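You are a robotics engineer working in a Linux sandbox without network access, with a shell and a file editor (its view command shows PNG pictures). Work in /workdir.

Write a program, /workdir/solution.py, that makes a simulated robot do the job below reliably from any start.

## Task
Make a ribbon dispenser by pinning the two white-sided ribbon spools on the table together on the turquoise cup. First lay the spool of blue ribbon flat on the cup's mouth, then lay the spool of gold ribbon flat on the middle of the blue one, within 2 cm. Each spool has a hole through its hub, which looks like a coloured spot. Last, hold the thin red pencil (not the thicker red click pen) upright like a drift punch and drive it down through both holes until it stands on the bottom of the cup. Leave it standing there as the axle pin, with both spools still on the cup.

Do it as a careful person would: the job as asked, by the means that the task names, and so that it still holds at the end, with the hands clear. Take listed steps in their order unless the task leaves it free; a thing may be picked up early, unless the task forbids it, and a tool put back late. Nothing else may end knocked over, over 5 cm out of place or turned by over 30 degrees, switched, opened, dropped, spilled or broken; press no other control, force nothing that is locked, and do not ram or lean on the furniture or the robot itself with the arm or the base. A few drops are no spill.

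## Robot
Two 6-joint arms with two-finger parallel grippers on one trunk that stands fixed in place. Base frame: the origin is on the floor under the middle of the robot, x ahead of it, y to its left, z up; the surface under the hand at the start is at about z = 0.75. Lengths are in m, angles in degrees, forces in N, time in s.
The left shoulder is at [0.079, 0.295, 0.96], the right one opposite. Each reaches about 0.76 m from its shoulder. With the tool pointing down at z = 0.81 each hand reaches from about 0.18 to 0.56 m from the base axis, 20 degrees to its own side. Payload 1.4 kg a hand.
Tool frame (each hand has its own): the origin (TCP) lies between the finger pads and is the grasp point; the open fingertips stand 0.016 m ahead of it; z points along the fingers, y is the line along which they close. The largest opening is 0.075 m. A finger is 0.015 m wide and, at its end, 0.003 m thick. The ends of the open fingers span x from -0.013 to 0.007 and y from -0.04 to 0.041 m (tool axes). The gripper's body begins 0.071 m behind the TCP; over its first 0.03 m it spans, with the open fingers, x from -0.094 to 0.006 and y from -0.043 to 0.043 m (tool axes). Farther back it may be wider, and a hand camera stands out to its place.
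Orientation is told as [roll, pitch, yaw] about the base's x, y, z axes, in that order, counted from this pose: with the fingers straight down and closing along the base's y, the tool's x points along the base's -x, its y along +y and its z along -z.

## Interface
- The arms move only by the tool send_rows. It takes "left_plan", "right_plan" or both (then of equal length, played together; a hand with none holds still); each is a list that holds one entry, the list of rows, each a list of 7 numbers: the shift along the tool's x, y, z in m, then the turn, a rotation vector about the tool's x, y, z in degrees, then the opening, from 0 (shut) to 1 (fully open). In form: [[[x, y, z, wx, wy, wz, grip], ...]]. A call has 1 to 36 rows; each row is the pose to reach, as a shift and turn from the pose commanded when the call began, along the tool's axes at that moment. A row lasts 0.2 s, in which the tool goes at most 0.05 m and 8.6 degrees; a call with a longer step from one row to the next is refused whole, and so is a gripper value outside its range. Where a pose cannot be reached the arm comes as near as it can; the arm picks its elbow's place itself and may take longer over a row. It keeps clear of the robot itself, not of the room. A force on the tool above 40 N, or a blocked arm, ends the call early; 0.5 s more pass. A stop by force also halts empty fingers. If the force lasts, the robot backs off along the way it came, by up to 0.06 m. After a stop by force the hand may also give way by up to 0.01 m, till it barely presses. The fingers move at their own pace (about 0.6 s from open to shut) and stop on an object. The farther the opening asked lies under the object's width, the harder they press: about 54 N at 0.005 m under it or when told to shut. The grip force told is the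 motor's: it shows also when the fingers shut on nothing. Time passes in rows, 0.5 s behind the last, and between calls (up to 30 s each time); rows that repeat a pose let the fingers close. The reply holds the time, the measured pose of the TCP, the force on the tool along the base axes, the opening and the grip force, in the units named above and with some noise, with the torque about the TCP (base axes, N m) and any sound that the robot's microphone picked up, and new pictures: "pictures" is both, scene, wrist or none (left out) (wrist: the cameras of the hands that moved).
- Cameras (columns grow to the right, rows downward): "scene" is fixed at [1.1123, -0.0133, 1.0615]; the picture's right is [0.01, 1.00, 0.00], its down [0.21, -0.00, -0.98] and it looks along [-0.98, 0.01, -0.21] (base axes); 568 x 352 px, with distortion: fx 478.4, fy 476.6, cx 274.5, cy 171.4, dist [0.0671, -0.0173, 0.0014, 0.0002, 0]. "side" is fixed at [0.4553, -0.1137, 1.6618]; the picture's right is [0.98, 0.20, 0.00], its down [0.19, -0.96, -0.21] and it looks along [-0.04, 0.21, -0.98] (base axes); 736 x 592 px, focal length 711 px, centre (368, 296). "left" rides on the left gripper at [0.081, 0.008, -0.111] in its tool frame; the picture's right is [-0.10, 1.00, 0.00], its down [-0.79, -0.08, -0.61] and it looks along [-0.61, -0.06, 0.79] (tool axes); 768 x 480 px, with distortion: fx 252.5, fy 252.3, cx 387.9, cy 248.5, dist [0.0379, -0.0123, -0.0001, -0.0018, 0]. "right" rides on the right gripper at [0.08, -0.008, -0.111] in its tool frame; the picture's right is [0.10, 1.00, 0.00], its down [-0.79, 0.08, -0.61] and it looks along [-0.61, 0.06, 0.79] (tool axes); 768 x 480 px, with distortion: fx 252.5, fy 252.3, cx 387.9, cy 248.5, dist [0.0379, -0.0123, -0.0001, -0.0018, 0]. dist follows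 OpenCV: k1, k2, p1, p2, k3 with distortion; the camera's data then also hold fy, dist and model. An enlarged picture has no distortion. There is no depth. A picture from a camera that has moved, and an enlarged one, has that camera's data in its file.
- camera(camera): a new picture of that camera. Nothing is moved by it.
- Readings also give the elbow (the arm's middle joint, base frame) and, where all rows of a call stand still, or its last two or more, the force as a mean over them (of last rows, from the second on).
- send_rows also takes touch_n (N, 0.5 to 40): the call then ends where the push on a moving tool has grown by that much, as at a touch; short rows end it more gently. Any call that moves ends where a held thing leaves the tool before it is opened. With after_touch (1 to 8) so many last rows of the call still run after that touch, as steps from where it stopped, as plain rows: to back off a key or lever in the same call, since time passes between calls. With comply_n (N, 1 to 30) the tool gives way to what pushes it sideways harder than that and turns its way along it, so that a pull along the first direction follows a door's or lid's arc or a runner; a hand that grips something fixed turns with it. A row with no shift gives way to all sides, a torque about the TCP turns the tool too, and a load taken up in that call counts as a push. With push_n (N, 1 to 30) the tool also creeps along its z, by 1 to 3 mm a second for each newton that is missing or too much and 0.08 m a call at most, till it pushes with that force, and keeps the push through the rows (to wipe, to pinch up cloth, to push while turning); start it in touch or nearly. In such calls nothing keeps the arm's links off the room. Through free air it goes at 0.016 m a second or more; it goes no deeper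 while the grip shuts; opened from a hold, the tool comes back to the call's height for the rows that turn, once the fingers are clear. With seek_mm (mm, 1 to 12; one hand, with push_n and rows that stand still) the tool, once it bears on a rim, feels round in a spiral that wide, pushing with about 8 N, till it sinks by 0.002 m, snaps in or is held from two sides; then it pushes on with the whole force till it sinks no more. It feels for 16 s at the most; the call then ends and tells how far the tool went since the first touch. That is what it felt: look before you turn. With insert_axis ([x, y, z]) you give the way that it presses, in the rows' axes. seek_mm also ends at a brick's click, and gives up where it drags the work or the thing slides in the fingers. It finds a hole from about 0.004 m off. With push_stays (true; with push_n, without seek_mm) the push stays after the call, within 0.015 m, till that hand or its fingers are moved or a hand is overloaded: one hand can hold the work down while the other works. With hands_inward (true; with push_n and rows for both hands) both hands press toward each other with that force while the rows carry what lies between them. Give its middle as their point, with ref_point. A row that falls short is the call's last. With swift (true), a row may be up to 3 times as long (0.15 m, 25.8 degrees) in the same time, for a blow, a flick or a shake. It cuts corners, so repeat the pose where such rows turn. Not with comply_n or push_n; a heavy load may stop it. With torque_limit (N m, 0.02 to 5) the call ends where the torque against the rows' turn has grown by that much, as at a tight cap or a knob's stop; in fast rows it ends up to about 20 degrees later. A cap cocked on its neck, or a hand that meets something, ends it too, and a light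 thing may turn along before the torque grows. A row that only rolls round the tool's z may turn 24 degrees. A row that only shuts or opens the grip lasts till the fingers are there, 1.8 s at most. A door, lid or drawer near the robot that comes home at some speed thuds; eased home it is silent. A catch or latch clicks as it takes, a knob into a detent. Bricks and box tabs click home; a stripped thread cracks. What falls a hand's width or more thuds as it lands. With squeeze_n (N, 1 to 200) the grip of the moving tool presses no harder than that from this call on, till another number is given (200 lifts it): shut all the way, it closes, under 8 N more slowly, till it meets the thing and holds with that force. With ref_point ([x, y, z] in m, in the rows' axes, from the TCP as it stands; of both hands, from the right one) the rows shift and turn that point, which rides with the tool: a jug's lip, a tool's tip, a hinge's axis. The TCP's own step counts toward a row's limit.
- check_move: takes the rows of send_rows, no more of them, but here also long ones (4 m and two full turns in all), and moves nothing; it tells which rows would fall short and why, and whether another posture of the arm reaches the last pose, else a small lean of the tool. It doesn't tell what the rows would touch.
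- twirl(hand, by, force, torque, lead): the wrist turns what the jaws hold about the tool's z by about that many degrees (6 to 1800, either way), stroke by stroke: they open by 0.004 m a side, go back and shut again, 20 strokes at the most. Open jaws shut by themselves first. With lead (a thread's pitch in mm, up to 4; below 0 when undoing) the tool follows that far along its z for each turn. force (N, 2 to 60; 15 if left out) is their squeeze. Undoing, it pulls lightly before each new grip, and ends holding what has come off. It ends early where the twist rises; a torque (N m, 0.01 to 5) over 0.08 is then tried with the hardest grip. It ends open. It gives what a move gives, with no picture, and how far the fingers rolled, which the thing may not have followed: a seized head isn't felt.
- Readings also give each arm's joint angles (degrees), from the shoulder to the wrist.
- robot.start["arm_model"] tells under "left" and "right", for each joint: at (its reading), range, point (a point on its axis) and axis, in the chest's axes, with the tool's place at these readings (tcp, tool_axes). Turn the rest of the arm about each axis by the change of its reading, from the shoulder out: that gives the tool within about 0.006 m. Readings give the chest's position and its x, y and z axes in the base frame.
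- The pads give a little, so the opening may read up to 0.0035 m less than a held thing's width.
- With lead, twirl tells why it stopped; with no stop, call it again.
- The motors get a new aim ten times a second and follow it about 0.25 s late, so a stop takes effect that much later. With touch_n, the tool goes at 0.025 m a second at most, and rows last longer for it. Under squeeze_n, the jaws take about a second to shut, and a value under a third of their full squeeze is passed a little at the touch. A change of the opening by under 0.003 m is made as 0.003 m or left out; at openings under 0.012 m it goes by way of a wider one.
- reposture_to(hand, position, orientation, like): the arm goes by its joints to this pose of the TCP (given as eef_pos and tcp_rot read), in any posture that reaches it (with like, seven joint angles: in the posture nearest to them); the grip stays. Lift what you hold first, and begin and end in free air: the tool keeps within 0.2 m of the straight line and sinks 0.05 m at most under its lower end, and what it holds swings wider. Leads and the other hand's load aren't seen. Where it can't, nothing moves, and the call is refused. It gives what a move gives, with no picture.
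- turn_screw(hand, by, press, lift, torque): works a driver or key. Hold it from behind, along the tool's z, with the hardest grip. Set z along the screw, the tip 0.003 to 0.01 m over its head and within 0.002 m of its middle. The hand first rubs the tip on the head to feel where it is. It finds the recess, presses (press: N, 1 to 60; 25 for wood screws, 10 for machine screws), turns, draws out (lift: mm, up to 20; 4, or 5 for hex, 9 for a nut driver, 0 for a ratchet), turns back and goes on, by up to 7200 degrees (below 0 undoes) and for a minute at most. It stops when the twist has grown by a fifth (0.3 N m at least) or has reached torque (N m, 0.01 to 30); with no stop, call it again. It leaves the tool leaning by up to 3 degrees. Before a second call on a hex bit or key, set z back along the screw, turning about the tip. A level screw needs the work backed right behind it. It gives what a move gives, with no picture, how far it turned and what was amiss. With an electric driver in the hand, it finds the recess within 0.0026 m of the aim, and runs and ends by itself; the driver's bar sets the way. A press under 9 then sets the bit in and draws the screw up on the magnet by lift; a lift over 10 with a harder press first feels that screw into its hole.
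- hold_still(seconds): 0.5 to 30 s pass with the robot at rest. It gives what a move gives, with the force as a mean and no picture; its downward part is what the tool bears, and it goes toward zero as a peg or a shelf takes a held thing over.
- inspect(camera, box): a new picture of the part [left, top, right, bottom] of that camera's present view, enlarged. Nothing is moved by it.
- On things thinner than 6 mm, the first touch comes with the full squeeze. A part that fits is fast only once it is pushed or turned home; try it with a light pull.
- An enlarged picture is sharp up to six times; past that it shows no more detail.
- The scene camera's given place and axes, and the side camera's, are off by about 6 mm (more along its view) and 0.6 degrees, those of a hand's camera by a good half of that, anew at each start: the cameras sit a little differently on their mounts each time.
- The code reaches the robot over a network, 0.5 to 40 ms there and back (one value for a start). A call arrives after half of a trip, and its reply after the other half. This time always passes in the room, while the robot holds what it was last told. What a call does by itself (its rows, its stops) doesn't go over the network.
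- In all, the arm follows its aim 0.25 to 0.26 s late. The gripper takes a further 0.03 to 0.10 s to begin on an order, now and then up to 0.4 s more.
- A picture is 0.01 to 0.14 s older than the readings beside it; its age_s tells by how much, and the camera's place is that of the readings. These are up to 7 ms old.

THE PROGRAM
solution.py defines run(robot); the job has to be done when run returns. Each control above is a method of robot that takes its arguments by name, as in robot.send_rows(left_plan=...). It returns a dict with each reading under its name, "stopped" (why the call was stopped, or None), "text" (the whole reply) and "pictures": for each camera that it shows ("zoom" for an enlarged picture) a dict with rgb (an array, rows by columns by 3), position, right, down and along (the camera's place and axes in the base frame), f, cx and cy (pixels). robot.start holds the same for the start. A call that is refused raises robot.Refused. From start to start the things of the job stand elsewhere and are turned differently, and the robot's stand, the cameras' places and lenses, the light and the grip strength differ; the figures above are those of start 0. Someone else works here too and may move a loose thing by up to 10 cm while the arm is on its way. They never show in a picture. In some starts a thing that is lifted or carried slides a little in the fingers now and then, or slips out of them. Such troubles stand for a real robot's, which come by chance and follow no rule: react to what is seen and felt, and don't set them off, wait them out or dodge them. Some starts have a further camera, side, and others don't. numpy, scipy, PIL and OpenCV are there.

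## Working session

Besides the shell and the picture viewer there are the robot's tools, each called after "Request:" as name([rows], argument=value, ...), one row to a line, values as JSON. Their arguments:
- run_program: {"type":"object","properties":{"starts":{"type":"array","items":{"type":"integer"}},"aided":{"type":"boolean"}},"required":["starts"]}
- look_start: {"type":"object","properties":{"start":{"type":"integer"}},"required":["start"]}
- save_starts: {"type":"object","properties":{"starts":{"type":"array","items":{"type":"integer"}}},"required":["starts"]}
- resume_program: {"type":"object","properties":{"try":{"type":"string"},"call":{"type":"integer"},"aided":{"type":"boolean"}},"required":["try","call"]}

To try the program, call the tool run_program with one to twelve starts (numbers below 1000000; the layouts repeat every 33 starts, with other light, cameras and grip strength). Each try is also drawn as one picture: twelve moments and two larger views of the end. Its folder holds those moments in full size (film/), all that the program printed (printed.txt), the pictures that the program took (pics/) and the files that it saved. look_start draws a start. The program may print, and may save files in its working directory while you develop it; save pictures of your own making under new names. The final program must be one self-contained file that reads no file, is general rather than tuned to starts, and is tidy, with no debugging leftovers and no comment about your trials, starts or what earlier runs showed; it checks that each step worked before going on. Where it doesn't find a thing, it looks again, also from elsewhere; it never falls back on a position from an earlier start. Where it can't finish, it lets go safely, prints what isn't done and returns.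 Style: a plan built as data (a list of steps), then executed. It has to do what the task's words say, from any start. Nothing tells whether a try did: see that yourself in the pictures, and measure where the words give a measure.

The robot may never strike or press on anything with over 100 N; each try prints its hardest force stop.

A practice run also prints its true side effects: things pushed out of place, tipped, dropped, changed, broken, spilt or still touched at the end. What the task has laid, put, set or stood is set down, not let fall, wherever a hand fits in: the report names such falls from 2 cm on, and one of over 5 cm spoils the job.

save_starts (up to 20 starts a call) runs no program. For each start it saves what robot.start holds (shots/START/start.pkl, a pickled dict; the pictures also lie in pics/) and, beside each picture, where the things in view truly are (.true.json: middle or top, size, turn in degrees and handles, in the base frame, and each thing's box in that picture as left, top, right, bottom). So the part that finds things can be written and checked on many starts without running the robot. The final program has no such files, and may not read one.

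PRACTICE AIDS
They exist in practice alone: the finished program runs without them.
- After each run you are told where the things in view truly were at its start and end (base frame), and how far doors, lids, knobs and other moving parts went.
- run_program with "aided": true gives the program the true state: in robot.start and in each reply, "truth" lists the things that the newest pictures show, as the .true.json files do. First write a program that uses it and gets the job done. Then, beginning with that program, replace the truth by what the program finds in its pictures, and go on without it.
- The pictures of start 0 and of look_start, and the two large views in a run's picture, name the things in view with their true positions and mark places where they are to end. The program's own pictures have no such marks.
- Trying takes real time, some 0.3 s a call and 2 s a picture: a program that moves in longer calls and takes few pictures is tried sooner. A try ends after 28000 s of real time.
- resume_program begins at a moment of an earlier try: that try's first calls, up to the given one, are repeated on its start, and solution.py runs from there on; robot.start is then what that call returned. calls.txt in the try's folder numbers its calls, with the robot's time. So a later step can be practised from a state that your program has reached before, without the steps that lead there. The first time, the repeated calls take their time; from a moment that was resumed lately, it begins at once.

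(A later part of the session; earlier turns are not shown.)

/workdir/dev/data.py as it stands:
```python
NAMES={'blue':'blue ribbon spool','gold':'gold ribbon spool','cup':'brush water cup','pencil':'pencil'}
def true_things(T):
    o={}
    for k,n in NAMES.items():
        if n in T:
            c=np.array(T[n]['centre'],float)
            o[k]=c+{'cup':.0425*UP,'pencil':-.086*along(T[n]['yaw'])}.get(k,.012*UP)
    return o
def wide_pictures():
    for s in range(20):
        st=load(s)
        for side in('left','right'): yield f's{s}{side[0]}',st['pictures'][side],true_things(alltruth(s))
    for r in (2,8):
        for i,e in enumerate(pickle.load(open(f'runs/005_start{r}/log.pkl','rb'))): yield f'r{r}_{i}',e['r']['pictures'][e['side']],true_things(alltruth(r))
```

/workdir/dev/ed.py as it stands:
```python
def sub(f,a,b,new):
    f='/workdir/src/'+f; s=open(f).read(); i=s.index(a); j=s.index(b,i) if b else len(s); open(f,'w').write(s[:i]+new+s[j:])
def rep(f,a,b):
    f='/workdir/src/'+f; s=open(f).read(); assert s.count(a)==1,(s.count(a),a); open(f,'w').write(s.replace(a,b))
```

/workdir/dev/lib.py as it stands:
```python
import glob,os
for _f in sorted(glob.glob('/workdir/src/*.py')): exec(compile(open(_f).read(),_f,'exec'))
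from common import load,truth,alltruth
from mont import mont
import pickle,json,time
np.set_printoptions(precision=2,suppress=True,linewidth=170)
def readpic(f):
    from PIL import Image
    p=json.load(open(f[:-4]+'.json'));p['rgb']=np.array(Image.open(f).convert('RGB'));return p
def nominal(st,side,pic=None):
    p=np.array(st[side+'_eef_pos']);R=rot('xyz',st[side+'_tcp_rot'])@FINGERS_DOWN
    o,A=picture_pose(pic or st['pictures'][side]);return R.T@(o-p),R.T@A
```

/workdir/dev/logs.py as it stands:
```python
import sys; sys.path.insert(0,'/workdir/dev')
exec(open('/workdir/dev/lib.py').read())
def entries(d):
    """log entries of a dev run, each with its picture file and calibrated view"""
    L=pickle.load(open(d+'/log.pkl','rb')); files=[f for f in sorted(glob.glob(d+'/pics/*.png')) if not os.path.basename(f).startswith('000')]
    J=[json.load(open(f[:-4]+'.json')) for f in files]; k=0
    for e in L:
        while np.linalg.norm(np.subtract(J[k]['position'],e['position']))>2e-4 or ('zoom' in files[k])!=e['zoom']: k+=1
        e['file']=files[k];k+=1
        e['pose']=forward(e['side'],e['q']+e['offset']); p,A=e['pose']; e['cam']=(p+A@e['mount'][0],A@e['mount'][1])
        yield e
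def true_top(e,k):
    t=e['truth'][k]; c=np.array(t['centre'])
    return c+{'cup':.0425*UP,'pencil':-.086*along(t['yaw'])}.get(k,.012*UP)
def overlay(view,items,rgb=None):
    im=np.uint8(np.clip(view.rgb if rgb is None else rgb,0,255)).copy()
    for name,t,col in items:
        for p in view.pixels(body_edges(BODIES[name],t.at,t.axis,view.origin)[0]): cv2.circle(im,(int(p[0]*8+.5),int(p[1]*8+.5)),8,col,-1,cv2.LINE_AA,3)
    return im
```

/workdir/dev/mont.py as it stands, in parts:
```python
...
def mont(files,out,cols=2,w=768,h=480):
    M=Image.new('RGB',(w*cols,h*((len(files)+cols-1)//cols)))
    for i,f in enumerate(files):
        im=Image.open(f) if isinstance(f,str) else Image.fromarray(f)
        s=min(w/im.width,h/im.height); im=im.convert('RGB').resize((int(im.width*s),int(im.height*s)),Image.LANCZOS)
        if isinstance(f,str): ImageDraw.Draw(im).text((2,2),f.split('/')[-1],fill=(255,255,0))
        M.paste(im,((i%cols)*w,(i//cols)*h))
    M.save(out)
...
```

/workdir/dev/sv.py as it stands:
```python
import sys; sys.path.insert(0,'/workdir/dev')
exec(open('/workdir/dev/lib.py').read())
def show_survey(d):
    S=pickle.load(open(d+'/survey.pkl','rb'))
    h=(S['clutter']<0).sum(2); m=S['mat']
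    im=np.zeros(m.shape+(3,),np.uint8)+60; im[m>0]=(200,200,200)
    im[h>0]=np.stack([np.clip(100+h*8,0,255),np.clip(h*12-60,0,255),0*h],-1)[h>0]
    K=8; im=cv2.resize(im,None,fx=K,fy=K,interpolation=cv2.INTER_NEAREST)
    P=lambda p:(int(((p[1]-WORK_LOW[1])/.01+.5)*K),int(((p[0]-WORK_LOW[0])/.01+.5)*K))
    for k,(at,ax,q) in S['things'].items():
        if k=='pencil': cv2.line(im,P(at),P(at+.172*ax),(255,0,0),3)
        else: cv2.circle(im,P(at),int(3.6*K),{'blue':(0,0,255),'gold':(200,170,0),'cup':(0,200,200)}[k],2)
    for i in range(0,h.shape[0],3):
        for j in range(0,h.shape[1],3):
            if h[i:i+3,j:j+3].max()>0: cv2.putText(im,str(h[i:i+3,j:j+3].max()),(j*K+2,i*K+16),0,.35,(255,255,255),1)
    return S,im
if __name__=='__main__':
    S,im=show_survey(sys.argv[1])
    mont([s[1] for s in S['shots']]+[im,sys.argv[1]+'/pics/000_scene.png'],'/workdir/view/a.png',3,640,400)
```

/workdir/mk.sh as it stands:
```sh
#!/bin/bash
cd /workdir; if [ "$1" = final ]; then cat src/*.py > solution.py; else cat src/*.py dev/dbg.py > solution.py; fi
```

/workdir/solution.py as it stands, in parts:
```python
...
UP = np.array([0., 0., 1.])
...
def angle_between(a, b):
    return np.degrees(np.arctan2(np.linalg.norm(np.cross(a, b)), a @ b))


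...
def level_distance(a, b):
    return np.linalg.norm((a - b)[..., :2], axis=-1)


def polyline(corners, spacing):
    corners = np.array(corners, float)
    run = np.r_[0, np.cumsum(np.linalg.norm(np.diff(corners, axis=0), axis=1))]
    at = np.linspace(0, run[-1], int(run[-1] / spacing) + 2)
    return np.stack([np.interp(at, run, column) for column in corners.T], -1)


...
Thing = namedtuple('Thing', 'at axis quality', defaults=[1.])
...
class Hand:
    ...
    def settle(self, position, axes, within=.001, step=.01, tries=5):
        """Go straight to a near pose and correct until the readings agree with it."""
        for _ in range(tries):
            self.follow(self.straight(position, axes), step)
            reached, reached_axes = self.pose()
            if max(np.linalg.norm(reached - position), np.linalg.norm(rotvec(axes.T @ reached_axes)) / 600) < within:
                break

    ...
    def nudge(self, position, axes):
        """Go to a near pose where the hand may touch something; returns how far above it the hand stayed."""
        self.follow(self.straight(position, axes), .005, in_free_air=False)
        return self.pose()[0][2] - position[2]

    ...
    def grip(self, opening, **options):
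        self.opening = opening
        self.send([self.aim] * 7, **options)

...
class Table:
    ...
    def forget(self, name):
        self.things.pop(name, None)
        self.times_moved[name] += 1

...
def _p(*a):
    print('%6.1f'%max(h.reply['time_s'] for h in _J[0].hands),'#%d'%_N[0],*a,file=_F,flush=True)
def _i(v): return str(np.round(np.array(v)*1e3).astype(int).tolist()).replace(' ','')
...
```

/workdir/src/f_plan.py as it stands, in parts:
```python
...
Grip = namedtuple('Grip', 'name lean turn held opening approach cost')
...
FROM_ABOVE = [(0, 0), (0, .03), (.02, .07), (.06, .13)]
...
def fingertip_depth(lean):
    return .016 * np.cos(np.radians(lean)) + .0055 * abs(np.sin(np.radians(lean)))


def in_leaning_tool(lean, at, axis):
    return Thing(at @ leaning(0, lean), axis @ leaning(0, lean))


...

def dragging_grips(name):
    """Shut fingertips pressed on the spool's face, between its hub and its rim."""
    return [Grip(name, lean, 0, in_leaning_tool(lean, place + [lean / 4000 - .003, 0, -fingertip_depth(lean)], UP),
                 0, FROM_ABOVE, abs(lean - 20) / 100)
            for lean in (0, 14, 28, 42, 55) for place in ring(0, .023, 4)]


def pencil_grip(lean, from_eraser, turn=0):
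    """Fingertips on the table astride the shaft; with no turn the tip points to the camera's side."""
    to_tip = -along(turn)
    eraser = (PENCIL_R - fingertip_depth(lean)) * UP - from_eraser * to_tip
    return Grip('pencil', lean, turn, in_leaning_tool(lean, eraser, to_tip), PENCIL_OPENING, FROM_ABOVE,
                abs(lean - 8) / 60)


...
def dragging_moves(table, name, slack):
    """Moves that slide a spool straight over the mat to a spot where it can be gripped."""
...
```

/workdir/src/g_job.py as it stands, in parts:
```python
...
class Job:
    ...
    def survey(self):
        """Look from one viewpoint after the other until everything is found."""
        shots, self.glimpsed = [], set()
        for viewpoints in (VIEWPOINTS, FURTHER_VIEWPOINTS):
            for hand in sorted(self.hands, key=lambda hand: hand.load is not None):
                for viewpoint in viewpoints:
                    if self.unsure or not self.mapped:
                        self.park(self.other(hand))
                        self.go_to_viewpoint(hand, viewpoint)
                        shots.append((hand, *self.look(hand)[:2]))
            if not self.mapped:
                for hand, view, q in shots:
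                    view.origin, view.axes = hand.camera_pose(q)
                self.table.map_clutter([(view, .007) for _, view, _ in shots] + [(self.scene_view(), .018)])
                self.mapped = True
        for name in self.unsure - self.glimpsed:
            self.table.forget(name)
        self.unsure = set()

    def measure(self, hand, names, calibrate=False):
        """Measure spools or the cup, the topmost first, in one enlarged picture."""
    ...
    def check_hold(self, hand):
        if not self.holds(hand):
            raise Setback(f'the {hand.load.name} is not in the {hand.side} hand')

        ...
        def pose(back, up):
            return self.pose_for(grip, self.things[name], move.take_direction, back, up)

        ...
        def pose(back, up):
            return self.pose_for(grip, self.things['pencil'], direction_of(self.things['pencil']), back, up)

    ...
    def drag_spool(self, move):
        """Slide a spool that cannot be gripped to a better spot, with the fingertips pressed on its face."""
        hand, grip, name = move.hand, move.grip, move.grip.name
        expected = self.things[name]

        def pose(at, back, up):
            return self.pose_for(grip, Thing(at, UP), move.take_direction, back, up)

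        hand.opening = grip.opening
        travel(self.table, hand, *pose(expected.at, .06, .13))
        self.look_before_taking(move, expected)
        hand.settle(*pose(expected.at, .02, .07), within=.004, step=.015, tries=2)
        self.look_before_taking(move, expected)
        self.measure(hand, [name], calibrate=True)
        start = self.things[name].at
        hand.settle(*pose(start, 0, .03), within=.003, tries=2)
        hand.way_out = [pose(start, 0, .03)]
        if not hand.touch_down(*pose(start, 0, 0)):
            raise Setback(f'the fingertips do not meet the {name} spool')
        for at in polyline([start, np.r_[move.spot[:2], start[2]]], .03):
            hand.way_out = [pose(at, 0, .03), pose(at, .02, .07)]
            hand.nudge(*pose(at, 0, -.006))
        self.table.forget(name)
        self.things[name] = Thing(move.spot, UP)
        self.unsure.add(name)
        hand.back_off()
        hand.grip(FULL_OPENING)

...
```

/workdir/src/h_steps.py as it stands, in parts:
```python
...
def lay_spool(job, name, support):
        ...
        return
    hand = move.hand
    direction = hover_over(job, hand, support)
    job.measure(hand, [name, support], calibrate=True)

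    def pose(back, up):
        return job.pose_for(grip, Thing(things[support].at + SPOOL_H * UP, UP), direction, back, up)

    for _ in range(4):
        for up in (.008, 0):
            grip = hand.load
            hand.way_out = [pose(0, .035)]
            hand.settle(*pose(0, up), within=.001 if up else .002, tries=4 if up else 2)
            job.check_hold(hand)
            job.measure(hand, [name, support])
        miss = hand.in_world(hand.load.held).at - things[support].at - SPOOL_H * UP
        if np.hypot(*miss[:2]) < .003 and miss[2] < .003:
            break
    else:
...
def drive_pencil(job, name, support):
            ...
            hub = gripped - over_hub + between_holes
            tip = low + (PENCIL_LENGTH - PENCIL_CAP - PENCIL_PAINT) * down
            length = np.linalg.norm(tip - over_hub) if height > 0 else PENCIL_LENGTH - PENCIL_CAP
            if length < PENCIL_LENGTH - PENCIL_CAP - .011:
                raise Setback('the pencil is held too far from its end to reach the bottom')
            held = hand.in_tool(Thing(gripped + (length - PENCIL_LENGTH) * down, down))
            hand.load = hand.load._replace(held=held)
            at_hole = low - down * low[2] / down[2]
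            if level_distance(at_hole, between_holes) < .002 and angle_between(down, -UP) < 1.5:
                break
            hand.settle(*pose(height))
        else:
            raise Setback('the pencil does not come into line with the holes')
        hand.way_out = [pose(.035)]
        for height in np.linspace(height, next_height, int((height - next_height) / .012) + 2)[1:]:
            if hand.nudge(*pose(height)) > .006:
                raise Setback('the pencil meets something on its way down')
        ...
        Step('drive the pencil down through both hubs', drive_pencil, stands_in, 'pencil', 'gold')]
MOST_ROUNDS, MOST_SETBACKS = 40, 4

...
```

```bash
cd /workdir; sed -n '/ 24.7 /,/ 66.2 /p' runs/020_start38/trace.txt | cut -c1-150 | grep -v travel | head -30; cat > /tmp/t.py <<'EOF'
import sys; sys.argv=['x']; exec(open('/workdir/dev/t17.py').read()); exec(open('/workdir/dev/logs.py').read())
E=[e for e in entries('runs/020_start38') if 17<e['call']<36]; print([e['call'] for e in E])
mont([e['file'] for e in E[:2]]+[E[-2]['file'],'runs/020_start38/film/'+sorted(os.listdir('runs/020_start38/film'))[2]],'view/a.png',2,640,400)
EOF
python3 /tmp/t.py
```

```text
  24.7 #14 look left blue[433,150,780] cup[451,-1,841] pencil[453,-41,760] gold[568,32,780]  off [ 0.7  0.1 -0.3  2.2  0.2  2.3]
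  24.7 #15 MOVE blue 0.72 right lean 42 turn 0 take 70 spot [350,120,780] put 70.0
  37.2 #18 look right blue[429,155,784] cup[451,-1,841] pencil[453,-41,760] gold[568,32,780]  off [ 0.2 -0.3 -0.2  0.6 -1.   0.4]
  40.4 #20   settle [416,102,866] err [-2.7 -1.3 -0.1] 0.3
  40.4 #21 look right blue[429,153,781] cup[450,1,842] pencil[453,-41,760] gold[568,32,780]  off [ 0.   0.1 -0.1  0.6 -0.9  0.2]
  40.4 #23 measure right blue [429.1 152.9 780.7] tilt [ 0.5 -0.2] q0.80 TRUE blue [430,151,768] y-131 t0
  42.9 #24   settle [419,124,826] err [ 0.3  0.  -0. ] 0.3
  44.4 #25   settle [419,124,801] err [-0.1 -0.4 -0.5] 0.1
  45.5 #26   nudge [419,124,796] err [2.  1.1 2.7] F [-1.9, -0.9, 1.9]
  46.8 #27   nudge [419,124,790] err [2.  3.7 6.9] F [0.7, -0.1, 3.2]
  46.8 #28 !! MOVED blue [431,152,768] [422,148,768]
  49.8 #28   nudge [392,113,790] err [7.6 5.2 7.4] F [2.8, 3.4, -1.3]
  49.8 #29 !! MOVED blue [422,148,768] [417,145,768]
  52.7 #29   nudge [366,102,790] err [-0.3 -1.5 -2.7] F [3.6, 1.7, -1.6]
  54.8 #30   nudge [340,91,790] err [-0.3 -0.9 -1.6] F [3.6, 2.1, -1.5]
  56.7 #31   settle [340,91,826] err [ 2.4  0.1 -0.7] 0.1
  59.1 #32   settle [333,73,866] err [2.9 1.4 2.1] 0.6
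[18, 21, 23, 35]
```

View /workdir/view/a.png

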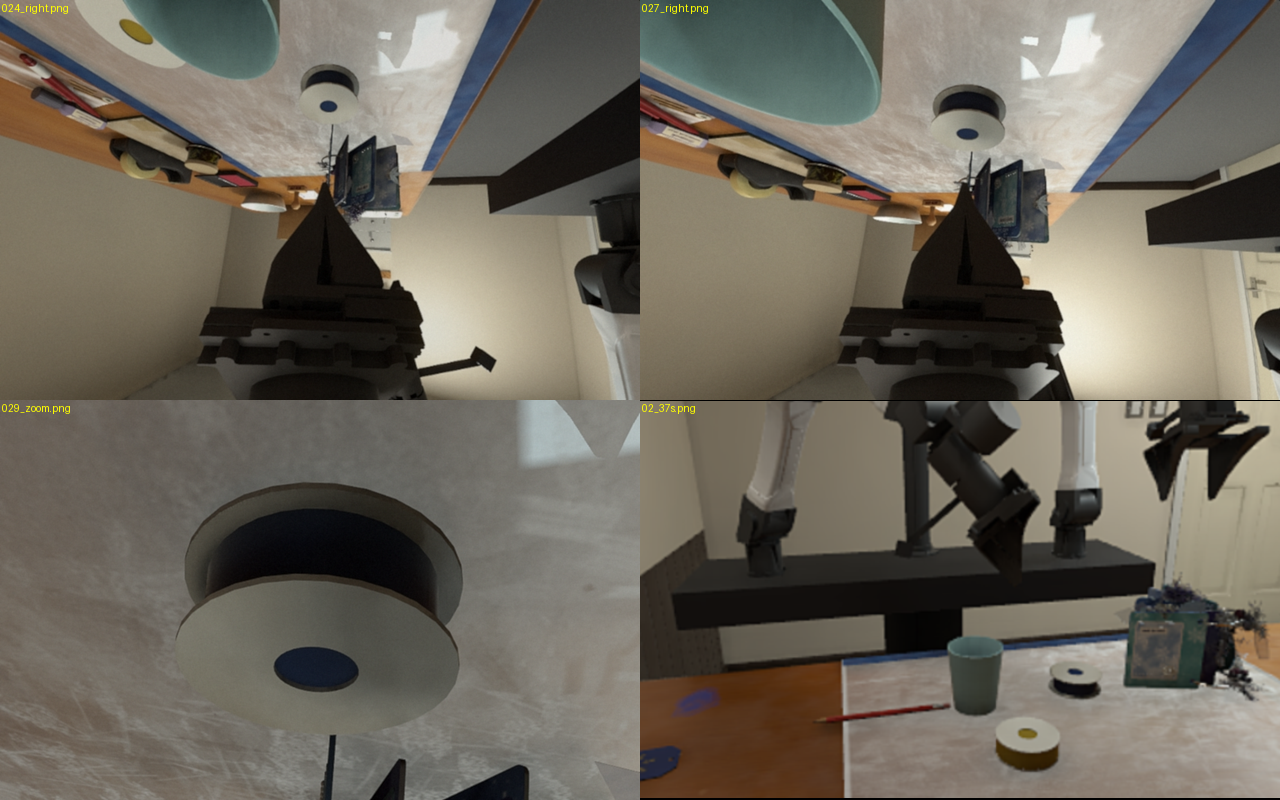

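```bash
cd /workdir; cat > /tmp/e.py <<'EOF'
exec(open('/workdir/dev/ed.py').read())
sub('f_plan.py','def dragging_grips(','def pencil_grip(','''def dragging_grips(name):
    """Shut fingertips dipped into the hub; or pressed on the face short of it, which takes the spool only part way."""
    ways = [(lean, .002 + lean / 9000, abs(lean - 20) / 100) for lean in (0, 10, 20, 30, 40, 48, 55)] + [(57, .03, 1)]
    return [Grip(name, lean, 0, in_leaning_tool(lean, [ahead, 0, .006 - fingertip_depth(lean)], UP), 0, FROM_ABOVE, cost)
            for lean, ahead, cost in ways]


''')
sub('g_job.py','        start = self.things[name].at\n        hand.settle(*pose(start, 0, .03)',"        self.table.forget(name)\n        self.things[name] = Thing(move.spot",'''        start = self.things[name].at
        hand.way_out = [pose(start, 0, .03)]
        hand.settle(*pose(start, 0, .025), within=.002, tries=2)
        self.measure(hand, [name])
        start = self.things[name].at
        hand.settle(*pose(start, 0, .01))
        for at in polyline([start, np.r_[move.spot[:2], start[2]]], .025):
            hand.way_out = [pose(at, 0, .03), pose(at, .02, .07)]
            hand.nudge(*pose(at, 0, 0))
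''')
rep('g_job.py','''with the fingertips pressed on its face."""''','''with the tips of the shut fingers."""''')
rep('h_steps.py','''        for _ in range(4):
            job.check_hold(hand)
            low, high''','''        for within in (.0015, .002, .003, .0035, .004):
            job.check_hold(hand)
            low, high''')
rep('h_steps.py','< .002 and angle_between(down, -UP) < 1.5:','< within and angle_between(down, -UP) < 800 * within:')
EOF
python3 /tmp/e.py; ./mk.sh; cat >> solution.py <<'EOF'
_cm=choose_move; _done=set()
def choose_move(table,name,goal,supports):
    if name!='pencil' and name not in _done:
        _done.add(name); global dragging_grips
        keep=dragging_grips
        if name=='gold': dragging_grips=lambda n:keep(n)[-2:-1]
        ms=[m for m in dragging_moves(table,name,0) if np.isfinite(m.score)]; dragging_grips=keep
        if ms:
            m=max(ms,key=lambda m:m.score); _p('MOVE DRAG',name,m.hand.side,m.grip.lean,m.take_direction,_i(m.spot)); return m
    if name=='pencil': raise SystemExit
    return _cm(table,name,goal,supports)
_fs=free_spots
def free_spots(table,name):
    s,f=_fs(table,name); k=level_distance(s,table.things[name].at)>.05 if name in table.things else slice(None); return s[k],f[k]
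EOF
sed -i 's/    if name==.pencil.: raise SystemExit/    if name=="pencil": raise Setback("end of test")/; s/^MOST_ROUNDS, MOST_SETBACKS = 40, 4/MOST_ROUNDS, MOST_SETBACKS = 40, 1/' solution.py
```

```text
(no output)
```

Request:
run_program(starts=[38,41], aided=true)

```text
start 38: the program ran to its end; ended at 189 s after 127 calls; force stops 0; side effects: none; picture: runs/021_start38/film.png
truly, at the start (base frame, m): blue ribbon spool middle [0.43, 0.151, 0.768], turned -131.0 degrees; brush water cup middle [0.45, 0.0, 0.799], turned -90.0 degrees; gold ribbon spool middle [0.566, 0.031, 0.768], turned 90.0 degrees; pencil middle [0.451, -0.12, 0.76], turned -90.0 degrees; water cup top [0.45, 0.0, 0.76], turned -90.0 degrees; purple tasselled tag middle [0.41, 0.305, 0.832], turned -90.0 degrees; pocket album page middle [0.411, 0.3, 0.807], turned to 0.0 degrees (shut 0.0, open 120.0); teal album cover middle [0.38, 0.342, 0.818], turned to -0.0 degrees (shut 0.0, open 150.0); winter mini album middle [0.416, 0.333, 0.821], turned -90.0 degrees; blue album back cover middle [0.457, 0.268, 0.814], turned to 0.0 degrees (shut 0.0, open 120.0); pale blue album page middle [0.444, 0.297, 0.813], turned to 0.0 degrees (shut 0.0, open 120.0); lilac vellum scrap middle [0.336, 0.293, 0.756], its own corners [[0.315, 0.313, 0.756], [0.329, 0.284, 0.756], [0.355, 0.267, 0.756], [0.344, 0.307, 0.756]], 100% lying open; thick yarn strands middle [0.461, 0.345, 0.848], turned to -0.0 degrees (shut 0.0, open 170.0); silver yarn wrap middle [0.48, 0.339, 0.86], turned to 0.0 degrees (shut 0.0, open 170.0); long yarn tassel middle [0.481, 0.333, 0.83], turned to -0.0 degrees (shut 0.0, open 190.0); upper yarn knot middle [0.49, 0.356, 0.86], turned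 to 0.0 degrees (shut 0.0, open 190.0)
truly, at the end (base frame, m): blue ribbon spool middle [0.46, 0.061, 0.853], turned -130.0 degrees; brush water cup middle [0.46, 0.06, 0.799], turned -90.0 degrees; gold ribbon spool middle [0.461, 0.06, 0.877], turned 48.0 degrees; pencil middle [0.451, -0.12, 0.76], turned -90.0 degrees; water cup top [0.46, 0.06, 0.76], turned -90.0 degrees; teal album cover middle [0.38, 0.342, 0.818], turned to -0.0 degrees (shut 0.0, open 150.0); thick yarn strands middle [0.461, 0.345, 0.848], turned to -0.0 degrees (shut 0.0, open 170.0); silver yarn wrap middle [0.48, 0.339, 0.86], turned to 0.0 degrees (shut 0.0, open 170.0); purple tasselled tag middle [0.41, 0.305, 0.832], turned -90.0 degrees; winter mini album middle [0.416, 0.333, 0.821], turned -90.0 degrees; upper yarn knot middle [0.49, 0.356, 0.86], turned to 0.0 degrees (shut 0.0, open 190.0); round album tag middle [0.406, 0.379, 0.802], turned to 0.0 degrees (shut 0.0, open 150.0); pocket album page middle [0.411, 0.3, 0.807], turned to 0.0 degrees (shut 0.0, open 120.0); long yarn tassel middle [0.481, 0.333, 0.83], turned to -0.0 degrees (shut 0.0, open 190.0); pale blue album page middle [0.444, 0.297, 0.813], turned to 0.0 degrees (shut 0.0, open 120.0); sheer ribbon end middle [0.509, 0.366, 0.835], its own corners [[0.508, 0.364, 0.856], [0.52, 0.371, 0.818], [0.509, 0.367, 0.815], [0.498, 0.362, 0.852]], 20% lying open
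truly, parts that move: pocket album page turns from 0 (shut) to 120 (open) degrees: 0 at the start, 0 to 0 on the way, 0 at the end; teal album cover turns from 0 (shut) to 150 (open) degrees: -0 at the start, -0 to -0 on the way, -0 at the end; blue album back cover turns from 0 (shut) to 120 (open) degrees: 0 at the start, 0 to 0 on the way, 0 at the end; pale blue album page turns from 0 (shut) to 120 (open) degrees: 0 at the start, 0 to 0 on the way, 0 at the end; thick yarn strands turns from 0 (shut) to 170 (open) degrees: -0 at the start, -0 to -0 on the way, -0 at the end; silver yarn wrap turns from 0 (shut) to 170 (open) degrees: 0 at the start, 0 to 0 on the way, 0 at the end; long yarn tassel turns from 0 (shut) to 190 (open) degrees: -0 at the start, -0 to -0 on the way, -0 at the end; upper yarn knot turns from 0 (shut) to 190 (open) degrees: 0 at the start, 0 to 0 on the way, 0 at the end
things about the blue are not as they were
end of test
Not done: drive the pencil down through both hubs

start 41: the program ran to its end; ended at 212 s after 141 calls; force stops 0; side effects: none; picture: runs/021_start41/film.png
truly, at the start (base frame, m): blue ribbon spool middle [0.369, 0.059, 0.768], turned -19.0 degrees; brush water cup middle [0.415, -0.038, 0.799], turned -90.0 degrees; gold ribbon spool middle [0.607, 0.028, 0.768], turned 91.0 degrees; pencil middle [0.501, -0.12, 0.76], turned -90.0 degrees; water cup top [0.415, -0.038, 0.76], turned -90.0 degrees; purple tasselled tag middle [0.46, 0.305, 0.832], turned -90.0 degrees; lilac vellum scrap middle [0.386, 0.293, 0.756], its own corners [[0.365, 0.313, 0.756], [0.379, 0.284, 0.756], [0.405, 0.267, 0.756], [0.394, 0.307, 0.756]], 100% lying open; pocket album page middle [0.461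, 0.3, 0.807], turned to 0.0 degrees (shut 0.0, open 120.0); teal album cover middle [0.43, 0.342, 0.818], turned to -0.0 degrees (shut 0.0, open 150.0); winter mini album middle [0.466, 0.333, 0.821], turned -90.0 degrees; blue album back cover middle [0.507, 0.268, 0.814], turned to 0.0 degrees (shut 0.0, open 120.0); pale blue album page middle [0.494, 0.297, 0.813], turned to 0.0 degrees (shut 0.0, open 120.0); thick yarn strands middle [0.511, 0.345, 0.848], turned to -0.0 degrees (shut 0.0, open 170.0); silver yarn wrap middle [0.53, 0.339, 0.86], turned to 0.0 degrees (shut 0.0, open 170.0); round album tag middle [0.456, 0.379, 0.802], turned to 0.0 degrees (shut 0.0, open 150.0); long yarn tassel middle [0.531, 0.333, 0.83], turned to -0.0 degrees (shut 0.0, open 190.0)
truly, at the end (base frame, m): blue ribbon spool middle [0.415, -0.04, 0.853], turned -25.0 degrees; brush water cup middle [0.415, -0.038, 0.799], turned -90.0 degrees; gold ribbon spool middle [0.415, -0.04, 0.877], turned 83.0 degrees; pencil middle [0.501, -0.12, 0.76], turned -90.0 degrees; water cup top [0.415, -0.038, 0.76], turned -90.0 degrees; teal album cover middle [0.43, 0.342, 0.818], turned to -0.0 degrees (shut 0.0, open 150.0); purple tasselled tag middle [0.46, 0.305, 0.832], turned -90.0 degrees; winter mini album middle [0.466, 0.333, 0.821], turned -90.0 degrees; thick yarn strands middle [0.511, 0.345, 0.848], turned to -0.0 degrees (shut 0.0, open 170.0); pocket album page middle [0.461, 0.3, 0.807], turned to 0.0 degrees (shut 0.0, open 120.0); round album tag middle [0.456, 0.379, 0.802], turned to 0.0 degrees (shut 0.0, open 150.0); silver yarn wrap middle [0.53, 0.339, 0.86], turned to 0.0 degrees (shut 0.0, open 170.0); upper yarn knot middle [0.54, 0.356, 0.86], turned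 to 0.0 degrees (shut 0.0, open 190.0); pale blue album page middle [0.494, 0.297, 0.813], turned to 0.0 degrees (shut 0.0, open 120.0); long yarn tassel middle [0.531, 0.333, 0.83], turned to -0.0 degrees (shut 0.0, open 190.0); blue album back cover middle [0.507, 0.268, 0.814], turned to 0.0 degrees (shut 0.0, open 120.0)
truly, parts that move: pocket album page turns from 0 (shut) to 120 (open) degrees: 0 at the start, 0 to 0 on the way, 0 at the end; teal album cover turns from 0 (shut) to 150 (open) degrees: -0 at the start, -0 to -0 on the way, -0 at the end; blue album back cover turns from 0 (shut) to 120 (open) degrees: 0 at the start, 0 to 0 on the way, 0 at the end; pale blue album page turns from 0 (shut) to 120 (open) degrees: 0 at the start, 0 to 0 on the way, 0 at the end; thick yarn strands turns from 0 (shut) to 170 (open) degrees: -0 at the start, -0 to -0 on the way, -0 at the end; silver yarn wrap turns from 0 (shut) to 170 (open) degrees: 0 at the start, 0 to 0 on the way, 0 at the end; round album tag turns from 0 (shut) to 150 (open) degrees: 0 at the start, 0 to 0 on the way, 0 at the end; long yarn tassel turns from 0 (shut) to 190 (open) degrees: -0 at the start, -0 to -0 on the way, -0 at the end
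end of test
Not done: drive the pencil down through both hubs
```

```bash
cd /workdir; for s in 38 41; do grep -E "MOVE|nudge|raised" runs/021_start$s/trace.txt | cut -c1-110; done
```

```text
  25.7 #15 MOVE DRAG blue right 48 60.0 [380,120,780]
  52.0 #31   nudge [426,149,791] err [0.1 1.1 2. ] F [1.5, 0.2, 1.8]
  52.0 #32 !! MOVED blue [430,151,768] [424,146,768]
  54.2 #32   nudge [409,137,791] err [4.5 2.4 3.8] F [3.4, 3.9, -1.2]
  54.2 #33 !! MOVED blue [424,146,768] [410,138,768]
  56.1 #33   nudge [393,125,791] err [5.  3.5 6.3] F [3.9, 3.5, -0.8]
  56.1 #34 !! MOVED blue [410,138,768] [393,128,768]
  58.2 #34   nudge [376,114,791] err [5.6 3.4 5.8] F [3.7, 3.3, -2.3]
  70.2 #39 MOVE blue 1.33 right lean 44 turn 0 take 50 spot None put 60.0
  70.2 #40 !! MOVED cup [450,0,799] [460,60,799]
  76.5 #42 MOVE blue 0.90 right lean 44 turn 0 take 40 spot None put 40.0
 110.8 #72 MOVE DRAG gold right 55 60.0 [560,-30,780]
 124.6 #84   nudge [563,26,788] err [1.1 1.5 1. ] F [-1.0, -1.0, 1.6]
 124.6 #85 !! MOVED gold [566,31,768] [565,24,768]
 127.0 #85   nudge [561,5,788] err [1.6 4.3 2.9] F [4.1, 2.4, -2.3]
 127.0 #86 !! MOVED gold [565,24,768] [563,10,768]
 128.9 #86   nudge [558,-16,788] err [2.  5.3 6. ] F [3.8, 1.7, -1.1]
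 128.9 #87 !! MOVED gold [563,10,768] [560,-12,768]
 131.0 #87   nudge [556,-37,788] err [1.1 4.9 5.6] F [3.4, 1.8, -1.1]
 141.6 #92 MOVE gold 1.55 right lean 32 turn 0 take 80 spot None put 40.0
  26.3 #15 MOVE DRAG blue left 20 -40.0 [380,120,780]
  45.7 #31   nudge [370,72,792] err [ 0.3 -1.2  1.6] F [0.4, 0.5, 1.4]
  45.7 #32 !! MOVED blue [369,59,768] [370,64,768]
  47.8 #32   nudge [372,89,792] err [ 0.2 -4.8  1.1] F [2.7, -3.6, -1.0]
  47.8 #33 !! MOVED blue [370,64,768] [372,79,768]
  49.5 #33   nudge [375,106,792] err [ 0.2 -5.5  1.9] F [2.6, -2.9, 0.0]
  49.5 #34 !! MOVED blue [372,79,768] [373,96,768]
  51.5 #34   nudge [377,123,792] err [-0.7 -4.6  1.6] F [5.2, -4.8, -2.8]
  64.2 #40 MOVE blue 1.68 right lean 32 turn 0 take 40 spot None put 40.0
 106.7 #74 MOVE DRAG gold left 55 -20.0 [560,60,780]
 130.8 #90   nudge [608,55,788] err [-1.7 -0.9 -1. ] F [-1.0, 0.6, 2.3]
 130.8 #91 !! MOVED gold [607,28,768] [600,30,768]
 132.9 #91   nudge [589,58,788] err [ 4.  -1.2  3. ] F [5.9, -1.5, -1.9]
 132.9 #92 !! MOVED gold [600,30,768] [589,32,768]
 134.8 #92   nudge [571,60,788] err [ 6.  -2.8  5.6] F [4.7, -1.8, -1.4]
 134.8 #93 !! MOVED gold [589,32,768] [584,32,768]
 137.0 #93   nudge [552,63,788] err [ 7.7 -3.6  6.6] F [4.2, -1.7, -1.7]
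 153.9 #101 MOVE gold 1.66 left lean 32 turn 0 take -30 spot None put -40.0
```

```bash
cd /workdir && ls && ls src dev && wc -l src/*.py && cat mk.sh
```

```text
dev
mk.sh
pics
runs
shots
solution.py
src
start0
view
dev:
al.py
an1.py
an2.py
an3.py
an4.py
chk.py
common.py
data.py
dbg.py
e1.py
e2.py
e3.py
e5.py
e6.py
e7.py
ed.py
ev.sh
explib.py
kin.py
kin0.py
lib.py
logs.py
mont.py
old_view.py
reach.py
rel.py
sim.py
sv.py
t1.py
t10.py
t11.py
t12.py
t13.py
t14.py
t15.py
t16.py
t17.py
t18.py
t19.py
t2.py
t20.py
t21.py
t22.py
t23.py
t24.py
t3.py
t4.py
t5.py
t6.py
t7.py
t8.py
t9.py
table.py
vis0.py

src:
a_head.py
b_view.py
c_find.py
d_hand.py
e_table.py
f_plan.py
g_job.py
h_steps.py
  143 src/a_head.py
  134 src/b_view.py
  233 src/c_find.py
  206 src/d_hand.py
  211 src/e_table.py
  232 src/f_plan.py
  352 src/g_job.py
  266 src/h_steps.py
 1777 total
#!/bin/bash
cd /workdir; if [ "$1" = final ]; then cat src/*.py > solution.py; else cat src/*.py dev/dbg.py > solution.py; fi
```

```bash
cd /workdir && cat src/a_head.py src/b_view.py
```

```text
"""Stack two ribbon spools on a cup and pin them there with a pencil.

All poses are in the base frame, in metres and degrees. The joint readings are a few degrees off, so each
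arm is calibrated from what its camera sees, and every close move is measured again in the hand's own picture.
"""
from collections import Counter, namedtuple
from functools import partial

import cv2
import numpy as np
from scipy.ndimage import distance_transform_edt, map_coordinates
from scipy.optimize import least_squares
from scipy.spatial.transform import Rotation

# The things of the job.
NAMES = ('cup', 'blue', 'gold', 'pencil')
TABLE_Z = .756
WORK_LOW, WORK_HIGH = np.array([.2, -.45, TABLE_Z]), np.array([.8, .5, .92])
SPOOL_R, SPOOL_H, HUB_R, FLANGE = .036, .024, .0108, .0015
RIBBON_R = {'blue': .030, 'gold': .035}
CUP_R, CUP_FOOT_R, CUP_WALL, CUP_H, CUP_FLOOR = .036, .028, .002, .085, .004
PENCIL_LENGTH, PENCIL_R, PENCIL_CAP, PENCIL_PAINT = .172, .004, .023, .133

# The arms. Joint order: heading, shoulder, elbow, wrist pitch, wrist yaw, roll.
ARM_BASE = {'left': np.array([.06, .3, .96]), 'right': np.array([.06, -.3, .96])}
SHOULDER_OUT, UPPER_ARM, FOREARM, WRIST_LINK = .02, .264, np.array([.245, 0, .06]), .074
WRIST_TO_TCP = np.array([.044, 0, .1663])
JOINT_LOW = np.array([-148., -88, 22, -87, -87, -117])
JOINT_HIGH = np.array([148., 117, 174, 87, 87, 117])
FULL_OPENING = .075
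BEAM_FRONT, BEAM_TOP = .17, .91
UP = np.array([0., 0., 1.])
FINGERS_DOWN = np.diag([-1., 1., -1.])


# ---------------------------------------------------------------- geometry

def unit(v):
    return v / np.linalg.norm(v, axis=-1, keepdims=True)


def rot(axes, angles):
    matrices = Rotation.from_euler(axes, np.reshape(angles, (-1, len(axes))), degrees=True).as_matrix()
    return matrices.reshape(np.shape(angles)[:-1] + (3, 3))


def rotvec(matrix):
    return Rotation.from_matrix(matrix).as_rotvec(degrees=True)


def turned(matrix, v):
    return (matrix @ np.asarray(v)[..., None])[..., 0]


def along(heading):
    """The level unit vector of a heading."""
    angle = np.radians(heading)
    return np.stack([np.cos(angle), np.sin(angle), 0 * angle], -1)


def heading_of(v):
    return np.degrees(np.arctan2(v[..., 1], v[..., 0]))


def leaning(heading, lean):
    """Tool axes with the fingers leaning from straight down toward a heading, the camera trailing."""
    return rot('ZY', np.stack(np.broadcast_arrays(heading, -np.asarray(lean)), -1)) @ FINGERS_DOWN


def arm_joints(side, q):
    """Places of the elbow, the wrist's pitch joint and the wrist's centre, and the tool's axes."""
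    heading, shoulder, elbow, pitch, yaw, roll = np.moveaxis(np.asarray(q, float), -1, 0)
    pitch = shoulder + elbow + pitch - 180

    def link(angle, v):
        return turned(rot('ZY', np.stack([heading, angle], -1)), v)

    at_elbow = ARM_BASE[side] + SHOULDER_OUT * along(heading) + link(shoulder, [0, 0, UPPER_ARM])
    at_pitch = at_elbow + link(shoulder + elbow - 90, FOREARM)
    at_wrist = at_pitch + link(pitch, [0, 0, -WRIST_LINK])
    axes = rot('ZY', np.stack([heading, pitch], -1)) @ rot('XZ', np.stack([yaw, roll], -1)) @ FINGERS_DOWN
    return at_elbow, at_pitch, at_wrist, axes


def forward(side, q):
    _, _, wrist, axes = arm_joints(side, q)
    return wrist + axes @ WRIST_TO_TCP, axes


def inverse(side, position, axes):
    """Joint angles for one or many tool poses; NaN where out of reach."""
    wrist = position - axes @ WRIST_TO_TCP - ARM_BASE[side]
    heading = np.arctan2(wrist[..., 1], wrist[..., 0])
    cos, sin = np.cos(heading)[..., None], np.sin(heading)[..., None]
    m = axes @ FINGERS_DOWN
    out, across, up = cos * m[..., 0, :] + sin * m[..., 1, :], cos * m[..., 1, :] - sin * m[..., 0, :], m[..., 2, :]
    pitch = np.arctan2(out[..., 2], up[..., 2])
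    yaw = -np.arcsin(np.clip(across[..., 2], -1, 1))
    roll = np.arctan2(across[..., 0], across[..., 1])
    x = np.hypot(wrist[..., 0], wrist[..., 1]) - SHOULDER_OUT + WRIST_LINK * np.sin(pitch)
    z = wrist[..., 2] + WRIST_LINK * np.cos(pitch)
    forearm = np.linalg.norm(FOREARM)
    with np.errstate(invalid='ignore'):
        bend = np.arccos((x * x + z * z - UPPER_ARM ** 2 - forearm ** 2) / (2 * UPPER_ARM * forearm))
    shoulder = np.arctan2(x, z) - np.arctan2(forearm * np.sin(bend), UPPER_ARM + forearm * np.cos(bend))
    elbow = bend + np.arctan2(FOREARM[2], FOREARM[0])
    return np.degrees(np.stack([heading, shoulder, elbow, pitch + np.pi - shoulder - elbow, yaw, roll], -1))


def joint_room(q):
    """Degrees left to the nearest joint limit."""
    return np.nan_to_num(np.minimum(q - JOINT_LOW, JOINT_HIGH - q).min(-1), nan=-90.)


def frame_about(axis):
    first = unit(np.cross([.01, 1, .01], axis))
    return np.array([first, np.cross(axis, first), axis]).T


def ring(centre, radius, count=24):
    return centre + radius * along(np.linspace(0, 360, count, endpoint=False))


def angle_between(a, b):
    return np.degrees(np.arctan2(np.linalg.norm(np.cross(a, b)), a @ b))


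def turn_between(a, b):
    """The shortest rotation that takes direction a to direction b."""
    return Rotation.from_rotvec(unit(np.cross(a, b) + 1e-12) * angle_between(a, b), degrees=True).as_matrix()


def level_distance(a, b):
    return np.linalg.norm((a - b)[..., :2], axis=-1)


def polyline(corners, spacing):
    corners = np.array(corners, float)
    run = np.r_[0, np.cumsum(np.linalg.norm(np.diff(corners, axis=0), axis=1))]
    at = np.linspace(0, run[-1], int(run[-1] / spacing) + 2)
    return np.stack([np.interp(at, run, column) for column in corners.T], -1)


# ---------------------------------------------------------------- pictures

def picture_pose(picture):
    axes = np.array([picture['right'], picture['down'], picture['along']]).T
    return np.array(picture['position'], float), Rotation.from_matrix(axes).as_matrix()


class View:
    """A picture with its lens and the best known pose of its camera."""

    def __init__(self, picture, pose=None):
        self.origin, self.axes = pose or picture_pose(picture)
        self.focal = np.array([picture['f'], picture.get('fy', picture['f'])])
        self.centre = np.array([picture['cx'], picture['cy']])
        self.dist = np.array(picture.get('dist', np.zeros(5)), float)
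        self.rgb = cv2.GaussianBlur(np.float32(picture['rgb']), (0, 0), .7)
        self.lab = cv2.cvtColor(self.rgb / 255, cv2.COLOR_RGB2Lab) * np.float32([1, 2, 2])
        self.size = np.array(self.rgb.shape[1::-1])
        self.usable = np.pad(np.ones(self.size[::-1] - 6, np.uint8), 3)

    def pixels(self, points):
        local = (points - self.origin) @ self.axes
        depth = np.maximum(local[..., 2], 1e-4)
        x, y = local[..., 0] / depth, local[..., 1] / depth
        k1, k2, p1, p2, k3 = self.dist
        r = np.minimum(x * x + y * y, 4)
        gain = 1 + r * (k1 + r * (k2 + r * k3))
        bent = np.stack([x * gain + 2 * p1 * x * y + p2 * (r + 2 * x * x),
                         y * gain + 2 * p2 * x * y + p1 * (r + 2 * y * y)], -1)
        return np.clip(bent * self.focal + self.centre, -1e4, 1e4)

    def rays(self, pixels):
        matrix = np.array([[self.focal[0], 0, self.centre[0]], [0, self.focal[1], self.centre[1]], [0, 0, 1]])
        flat = cv2.undistortPoints(np.array(pixels, float).reshape(-1, 1, 2), matrix, self.dist)[:, 0]
        return unit(np.c_[flat, np.ones(len(flat))] @ self.axes.T).reshape(np.shape(pixels)[:-1] + (3,))

    def covered_by(self, points):
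        hull = cv2.convexHull(np.int32(self.pixels(points)).reshape(-1, 2))
        return cv2.fillConvexPoly(np.zeros_like(self.usable), hull, 1)

    def hide(self, points):
        """Leave out the part of the picture that something in front, given by its outline, covers."""
        self.usable[cv2.dilate(self.covered_by(points), np.ones((5, 5), np.uint8)) > 0] = 0

    def shows(self, pixels):
        column, row = np.moveaxis(np.int32(np.clip(pixels + .5, 0, self.size - 1)), -1, 0)
        return self.usable[row, column] > 0

    def scale(self, point):
        """Pixels per metre at a point."""
        return self.focal[0] / np.maximum((point - self.origin) @ self.axes[:, 2], .02)


def sample(image, pixels):
    grid = np.float32(pixels).reshape(-1, pixels.shape[-2], 2)
    values = cv2.remap(image, grid, None, cv2.INTER_LINEAR, borderMode=cv2.BORDER_REPLICATE)
    return values.reshape(pixels.shape[:-1] + image.shape[2:])


def colour_steps(view, pixels, normals, reach, clear):
    """Where the strongest colour steps lie along each normal, and how clear they are, from 0 to 1."""
    places = np.arange(-reach - 2, reach + 2.01, .5)
    lines = pixels[:, None] + places[:, None] * normals[:, None]
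    aside = normals[:, None, ::-1] * [1.5, -1.5]
    profile = np.mean([sample(view.lab, lines + shift) for shift in (-aside, 0, aside)], 0)
    step = np.linalg.norm(profile[:, 4:] - profile[:, :-4], axis=2) * view.shows(lines[:, 2:-2])
    before, middle, after = step[:, :-2], step[:, 1:-1], step[:, 2:]
    peaks = middle * (middle >= after) * (middle > before)
    places = places[3:-3] + .25 * np.clip((before - after) / np.minimum(before - 2 * middle + after, -1e-6), -1, 1)
    best = np.argsort(-peaks, axis=1)[:, :7]
    peaks = np.take_along_axis(peaks, best, 1)
    return np.take_along_axis(places, best, 1).T, (peaks ** 2 / (peaks ** 2 + clear ** 2)).T


def align(view, points, tangents, pivot, motions, clear=3.5):
    """The small rigid motion that lays a shape's edges onto the colour steps of a picture.

    Each row of `motions` is a likely shift and turn about the pivot; their best mix is bred from random ones.
    Returns the shift, the rotation, and how well each visible edge point agrees.
    """
    inside = view.shows(view.pixels(points))
    if inside.mean() < .25:
        return np.zeros(3), np.eye(3), np.zeros(1)
    points, tangents = points[inside], tangents[inside]
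    pixels = view.pixels(points)
    normals = unit(view.pixels(points + 1e-4 * tangents) - pixels + 1e-9)[:, ::-1] * [1, -1]
    nudged = points + .01 * (motions[:, None, :3] + np.cross(np.radians(motions[:, None, 3:]), points - pivot))
    rates = 100 * np.sum((view.pixels(nudged) - pixels) * normals, 2)
    reach = np.clip(np.ceil(2.2 * np.linalg.norm(rates, axis=0).max()), 4, 90)
    places, clearness = np.float32(colour_steps(view, pixels, normals, reach, clear))

    def agreement(mixes, width):
        miss = (np.float32(mixes @ rates)[:, None] - places) / np.float32(width)
        return (clearness / (1 + miss * miss)).max(1)

    random = np.random.default_rng(0)
    mixes = random.normal(size=(400, len(motions)))
    for _ in range(14):
        spread = np.std(mixes @ rates, axis=0).mean()
        score = agreement(mixes, max(.7, .2 * spread)).mean(1) - .002 * (mixes ** 2).sum(1)
        best = mixes[np.argsort(-score)[:30]]
        if spread < .12:
            break
        parents = best[random.integers([[15], [30], [30]], size=(3, 190))]
        mixes = np.r_[best[:10], parents[0] + .6 * (parents[1] - parents[2])]
    mix = best[:5].mean(0)
    motion = mix @ motions
    return (motion[:3], Rotation.from_rotvec(motion[3:], degrees=True).as_matrix(),
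            agreement(mix[None], max(1, .0003 * view.scale(pivot)))[0])


def find_mount(picture, mount):
    """How clearly the open fingers show, and the hand camera's pose in the tool frame according to them."""
    outlines = [[(.004, .0375, .016), (-.004, .0375, .016), (-.0075, .0375, .0135), (-.0153, .0375, .005),
                 (-.0192, .0375, .0006), (-.0283, .0375, -.0145), (-.034, .0375, -.0235)],
                [(.006, .0401, .014), (.006, .0444, -.0105), (.006, .0455, -.0135), (.006, .059, -.046)]]
    edges = [polyline(outline, .001) * [1, side, 1] for side in (-1, 1) for outline in outlines]
    points, tangents = np.concatenate(edges), np.concatenate([unit(np.gradient(edge, axis=0)) for edge in edges])
    view = View(picture, mount)
    for share in (1, .4):
        motions = share * np.diag([.003, .003, .003, .35, .35, .35])
        shift, turn, agreeing = align(view, points, tangents, view.origin, motions, clear=10)
        view.origin, view.axes = view.origin - turn.T @ shift, turn.T @ view.axes
    return min(half.mean() for half in np.array_split(agreeing, 2)), (view.origin, view.axes)


def box_around(view, points, most=4):
    """The part of a picture, in its own proportions, that holds some points with a margin."""
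    pixels = np.clip(view.pixels(points), 0, view.size)
    share = np.clip(((pixels.max(0) - pixels.min(0) + 36) / view.size).max(), 1 / most, 1)
    corner = np.clip((pixels.max(0) + pixels.min(0) - share * view.size) / 2, 0, (1 - share) * view.size)
    return [int(value) for value in np.r_[corner, corner + share * view.size]]
```

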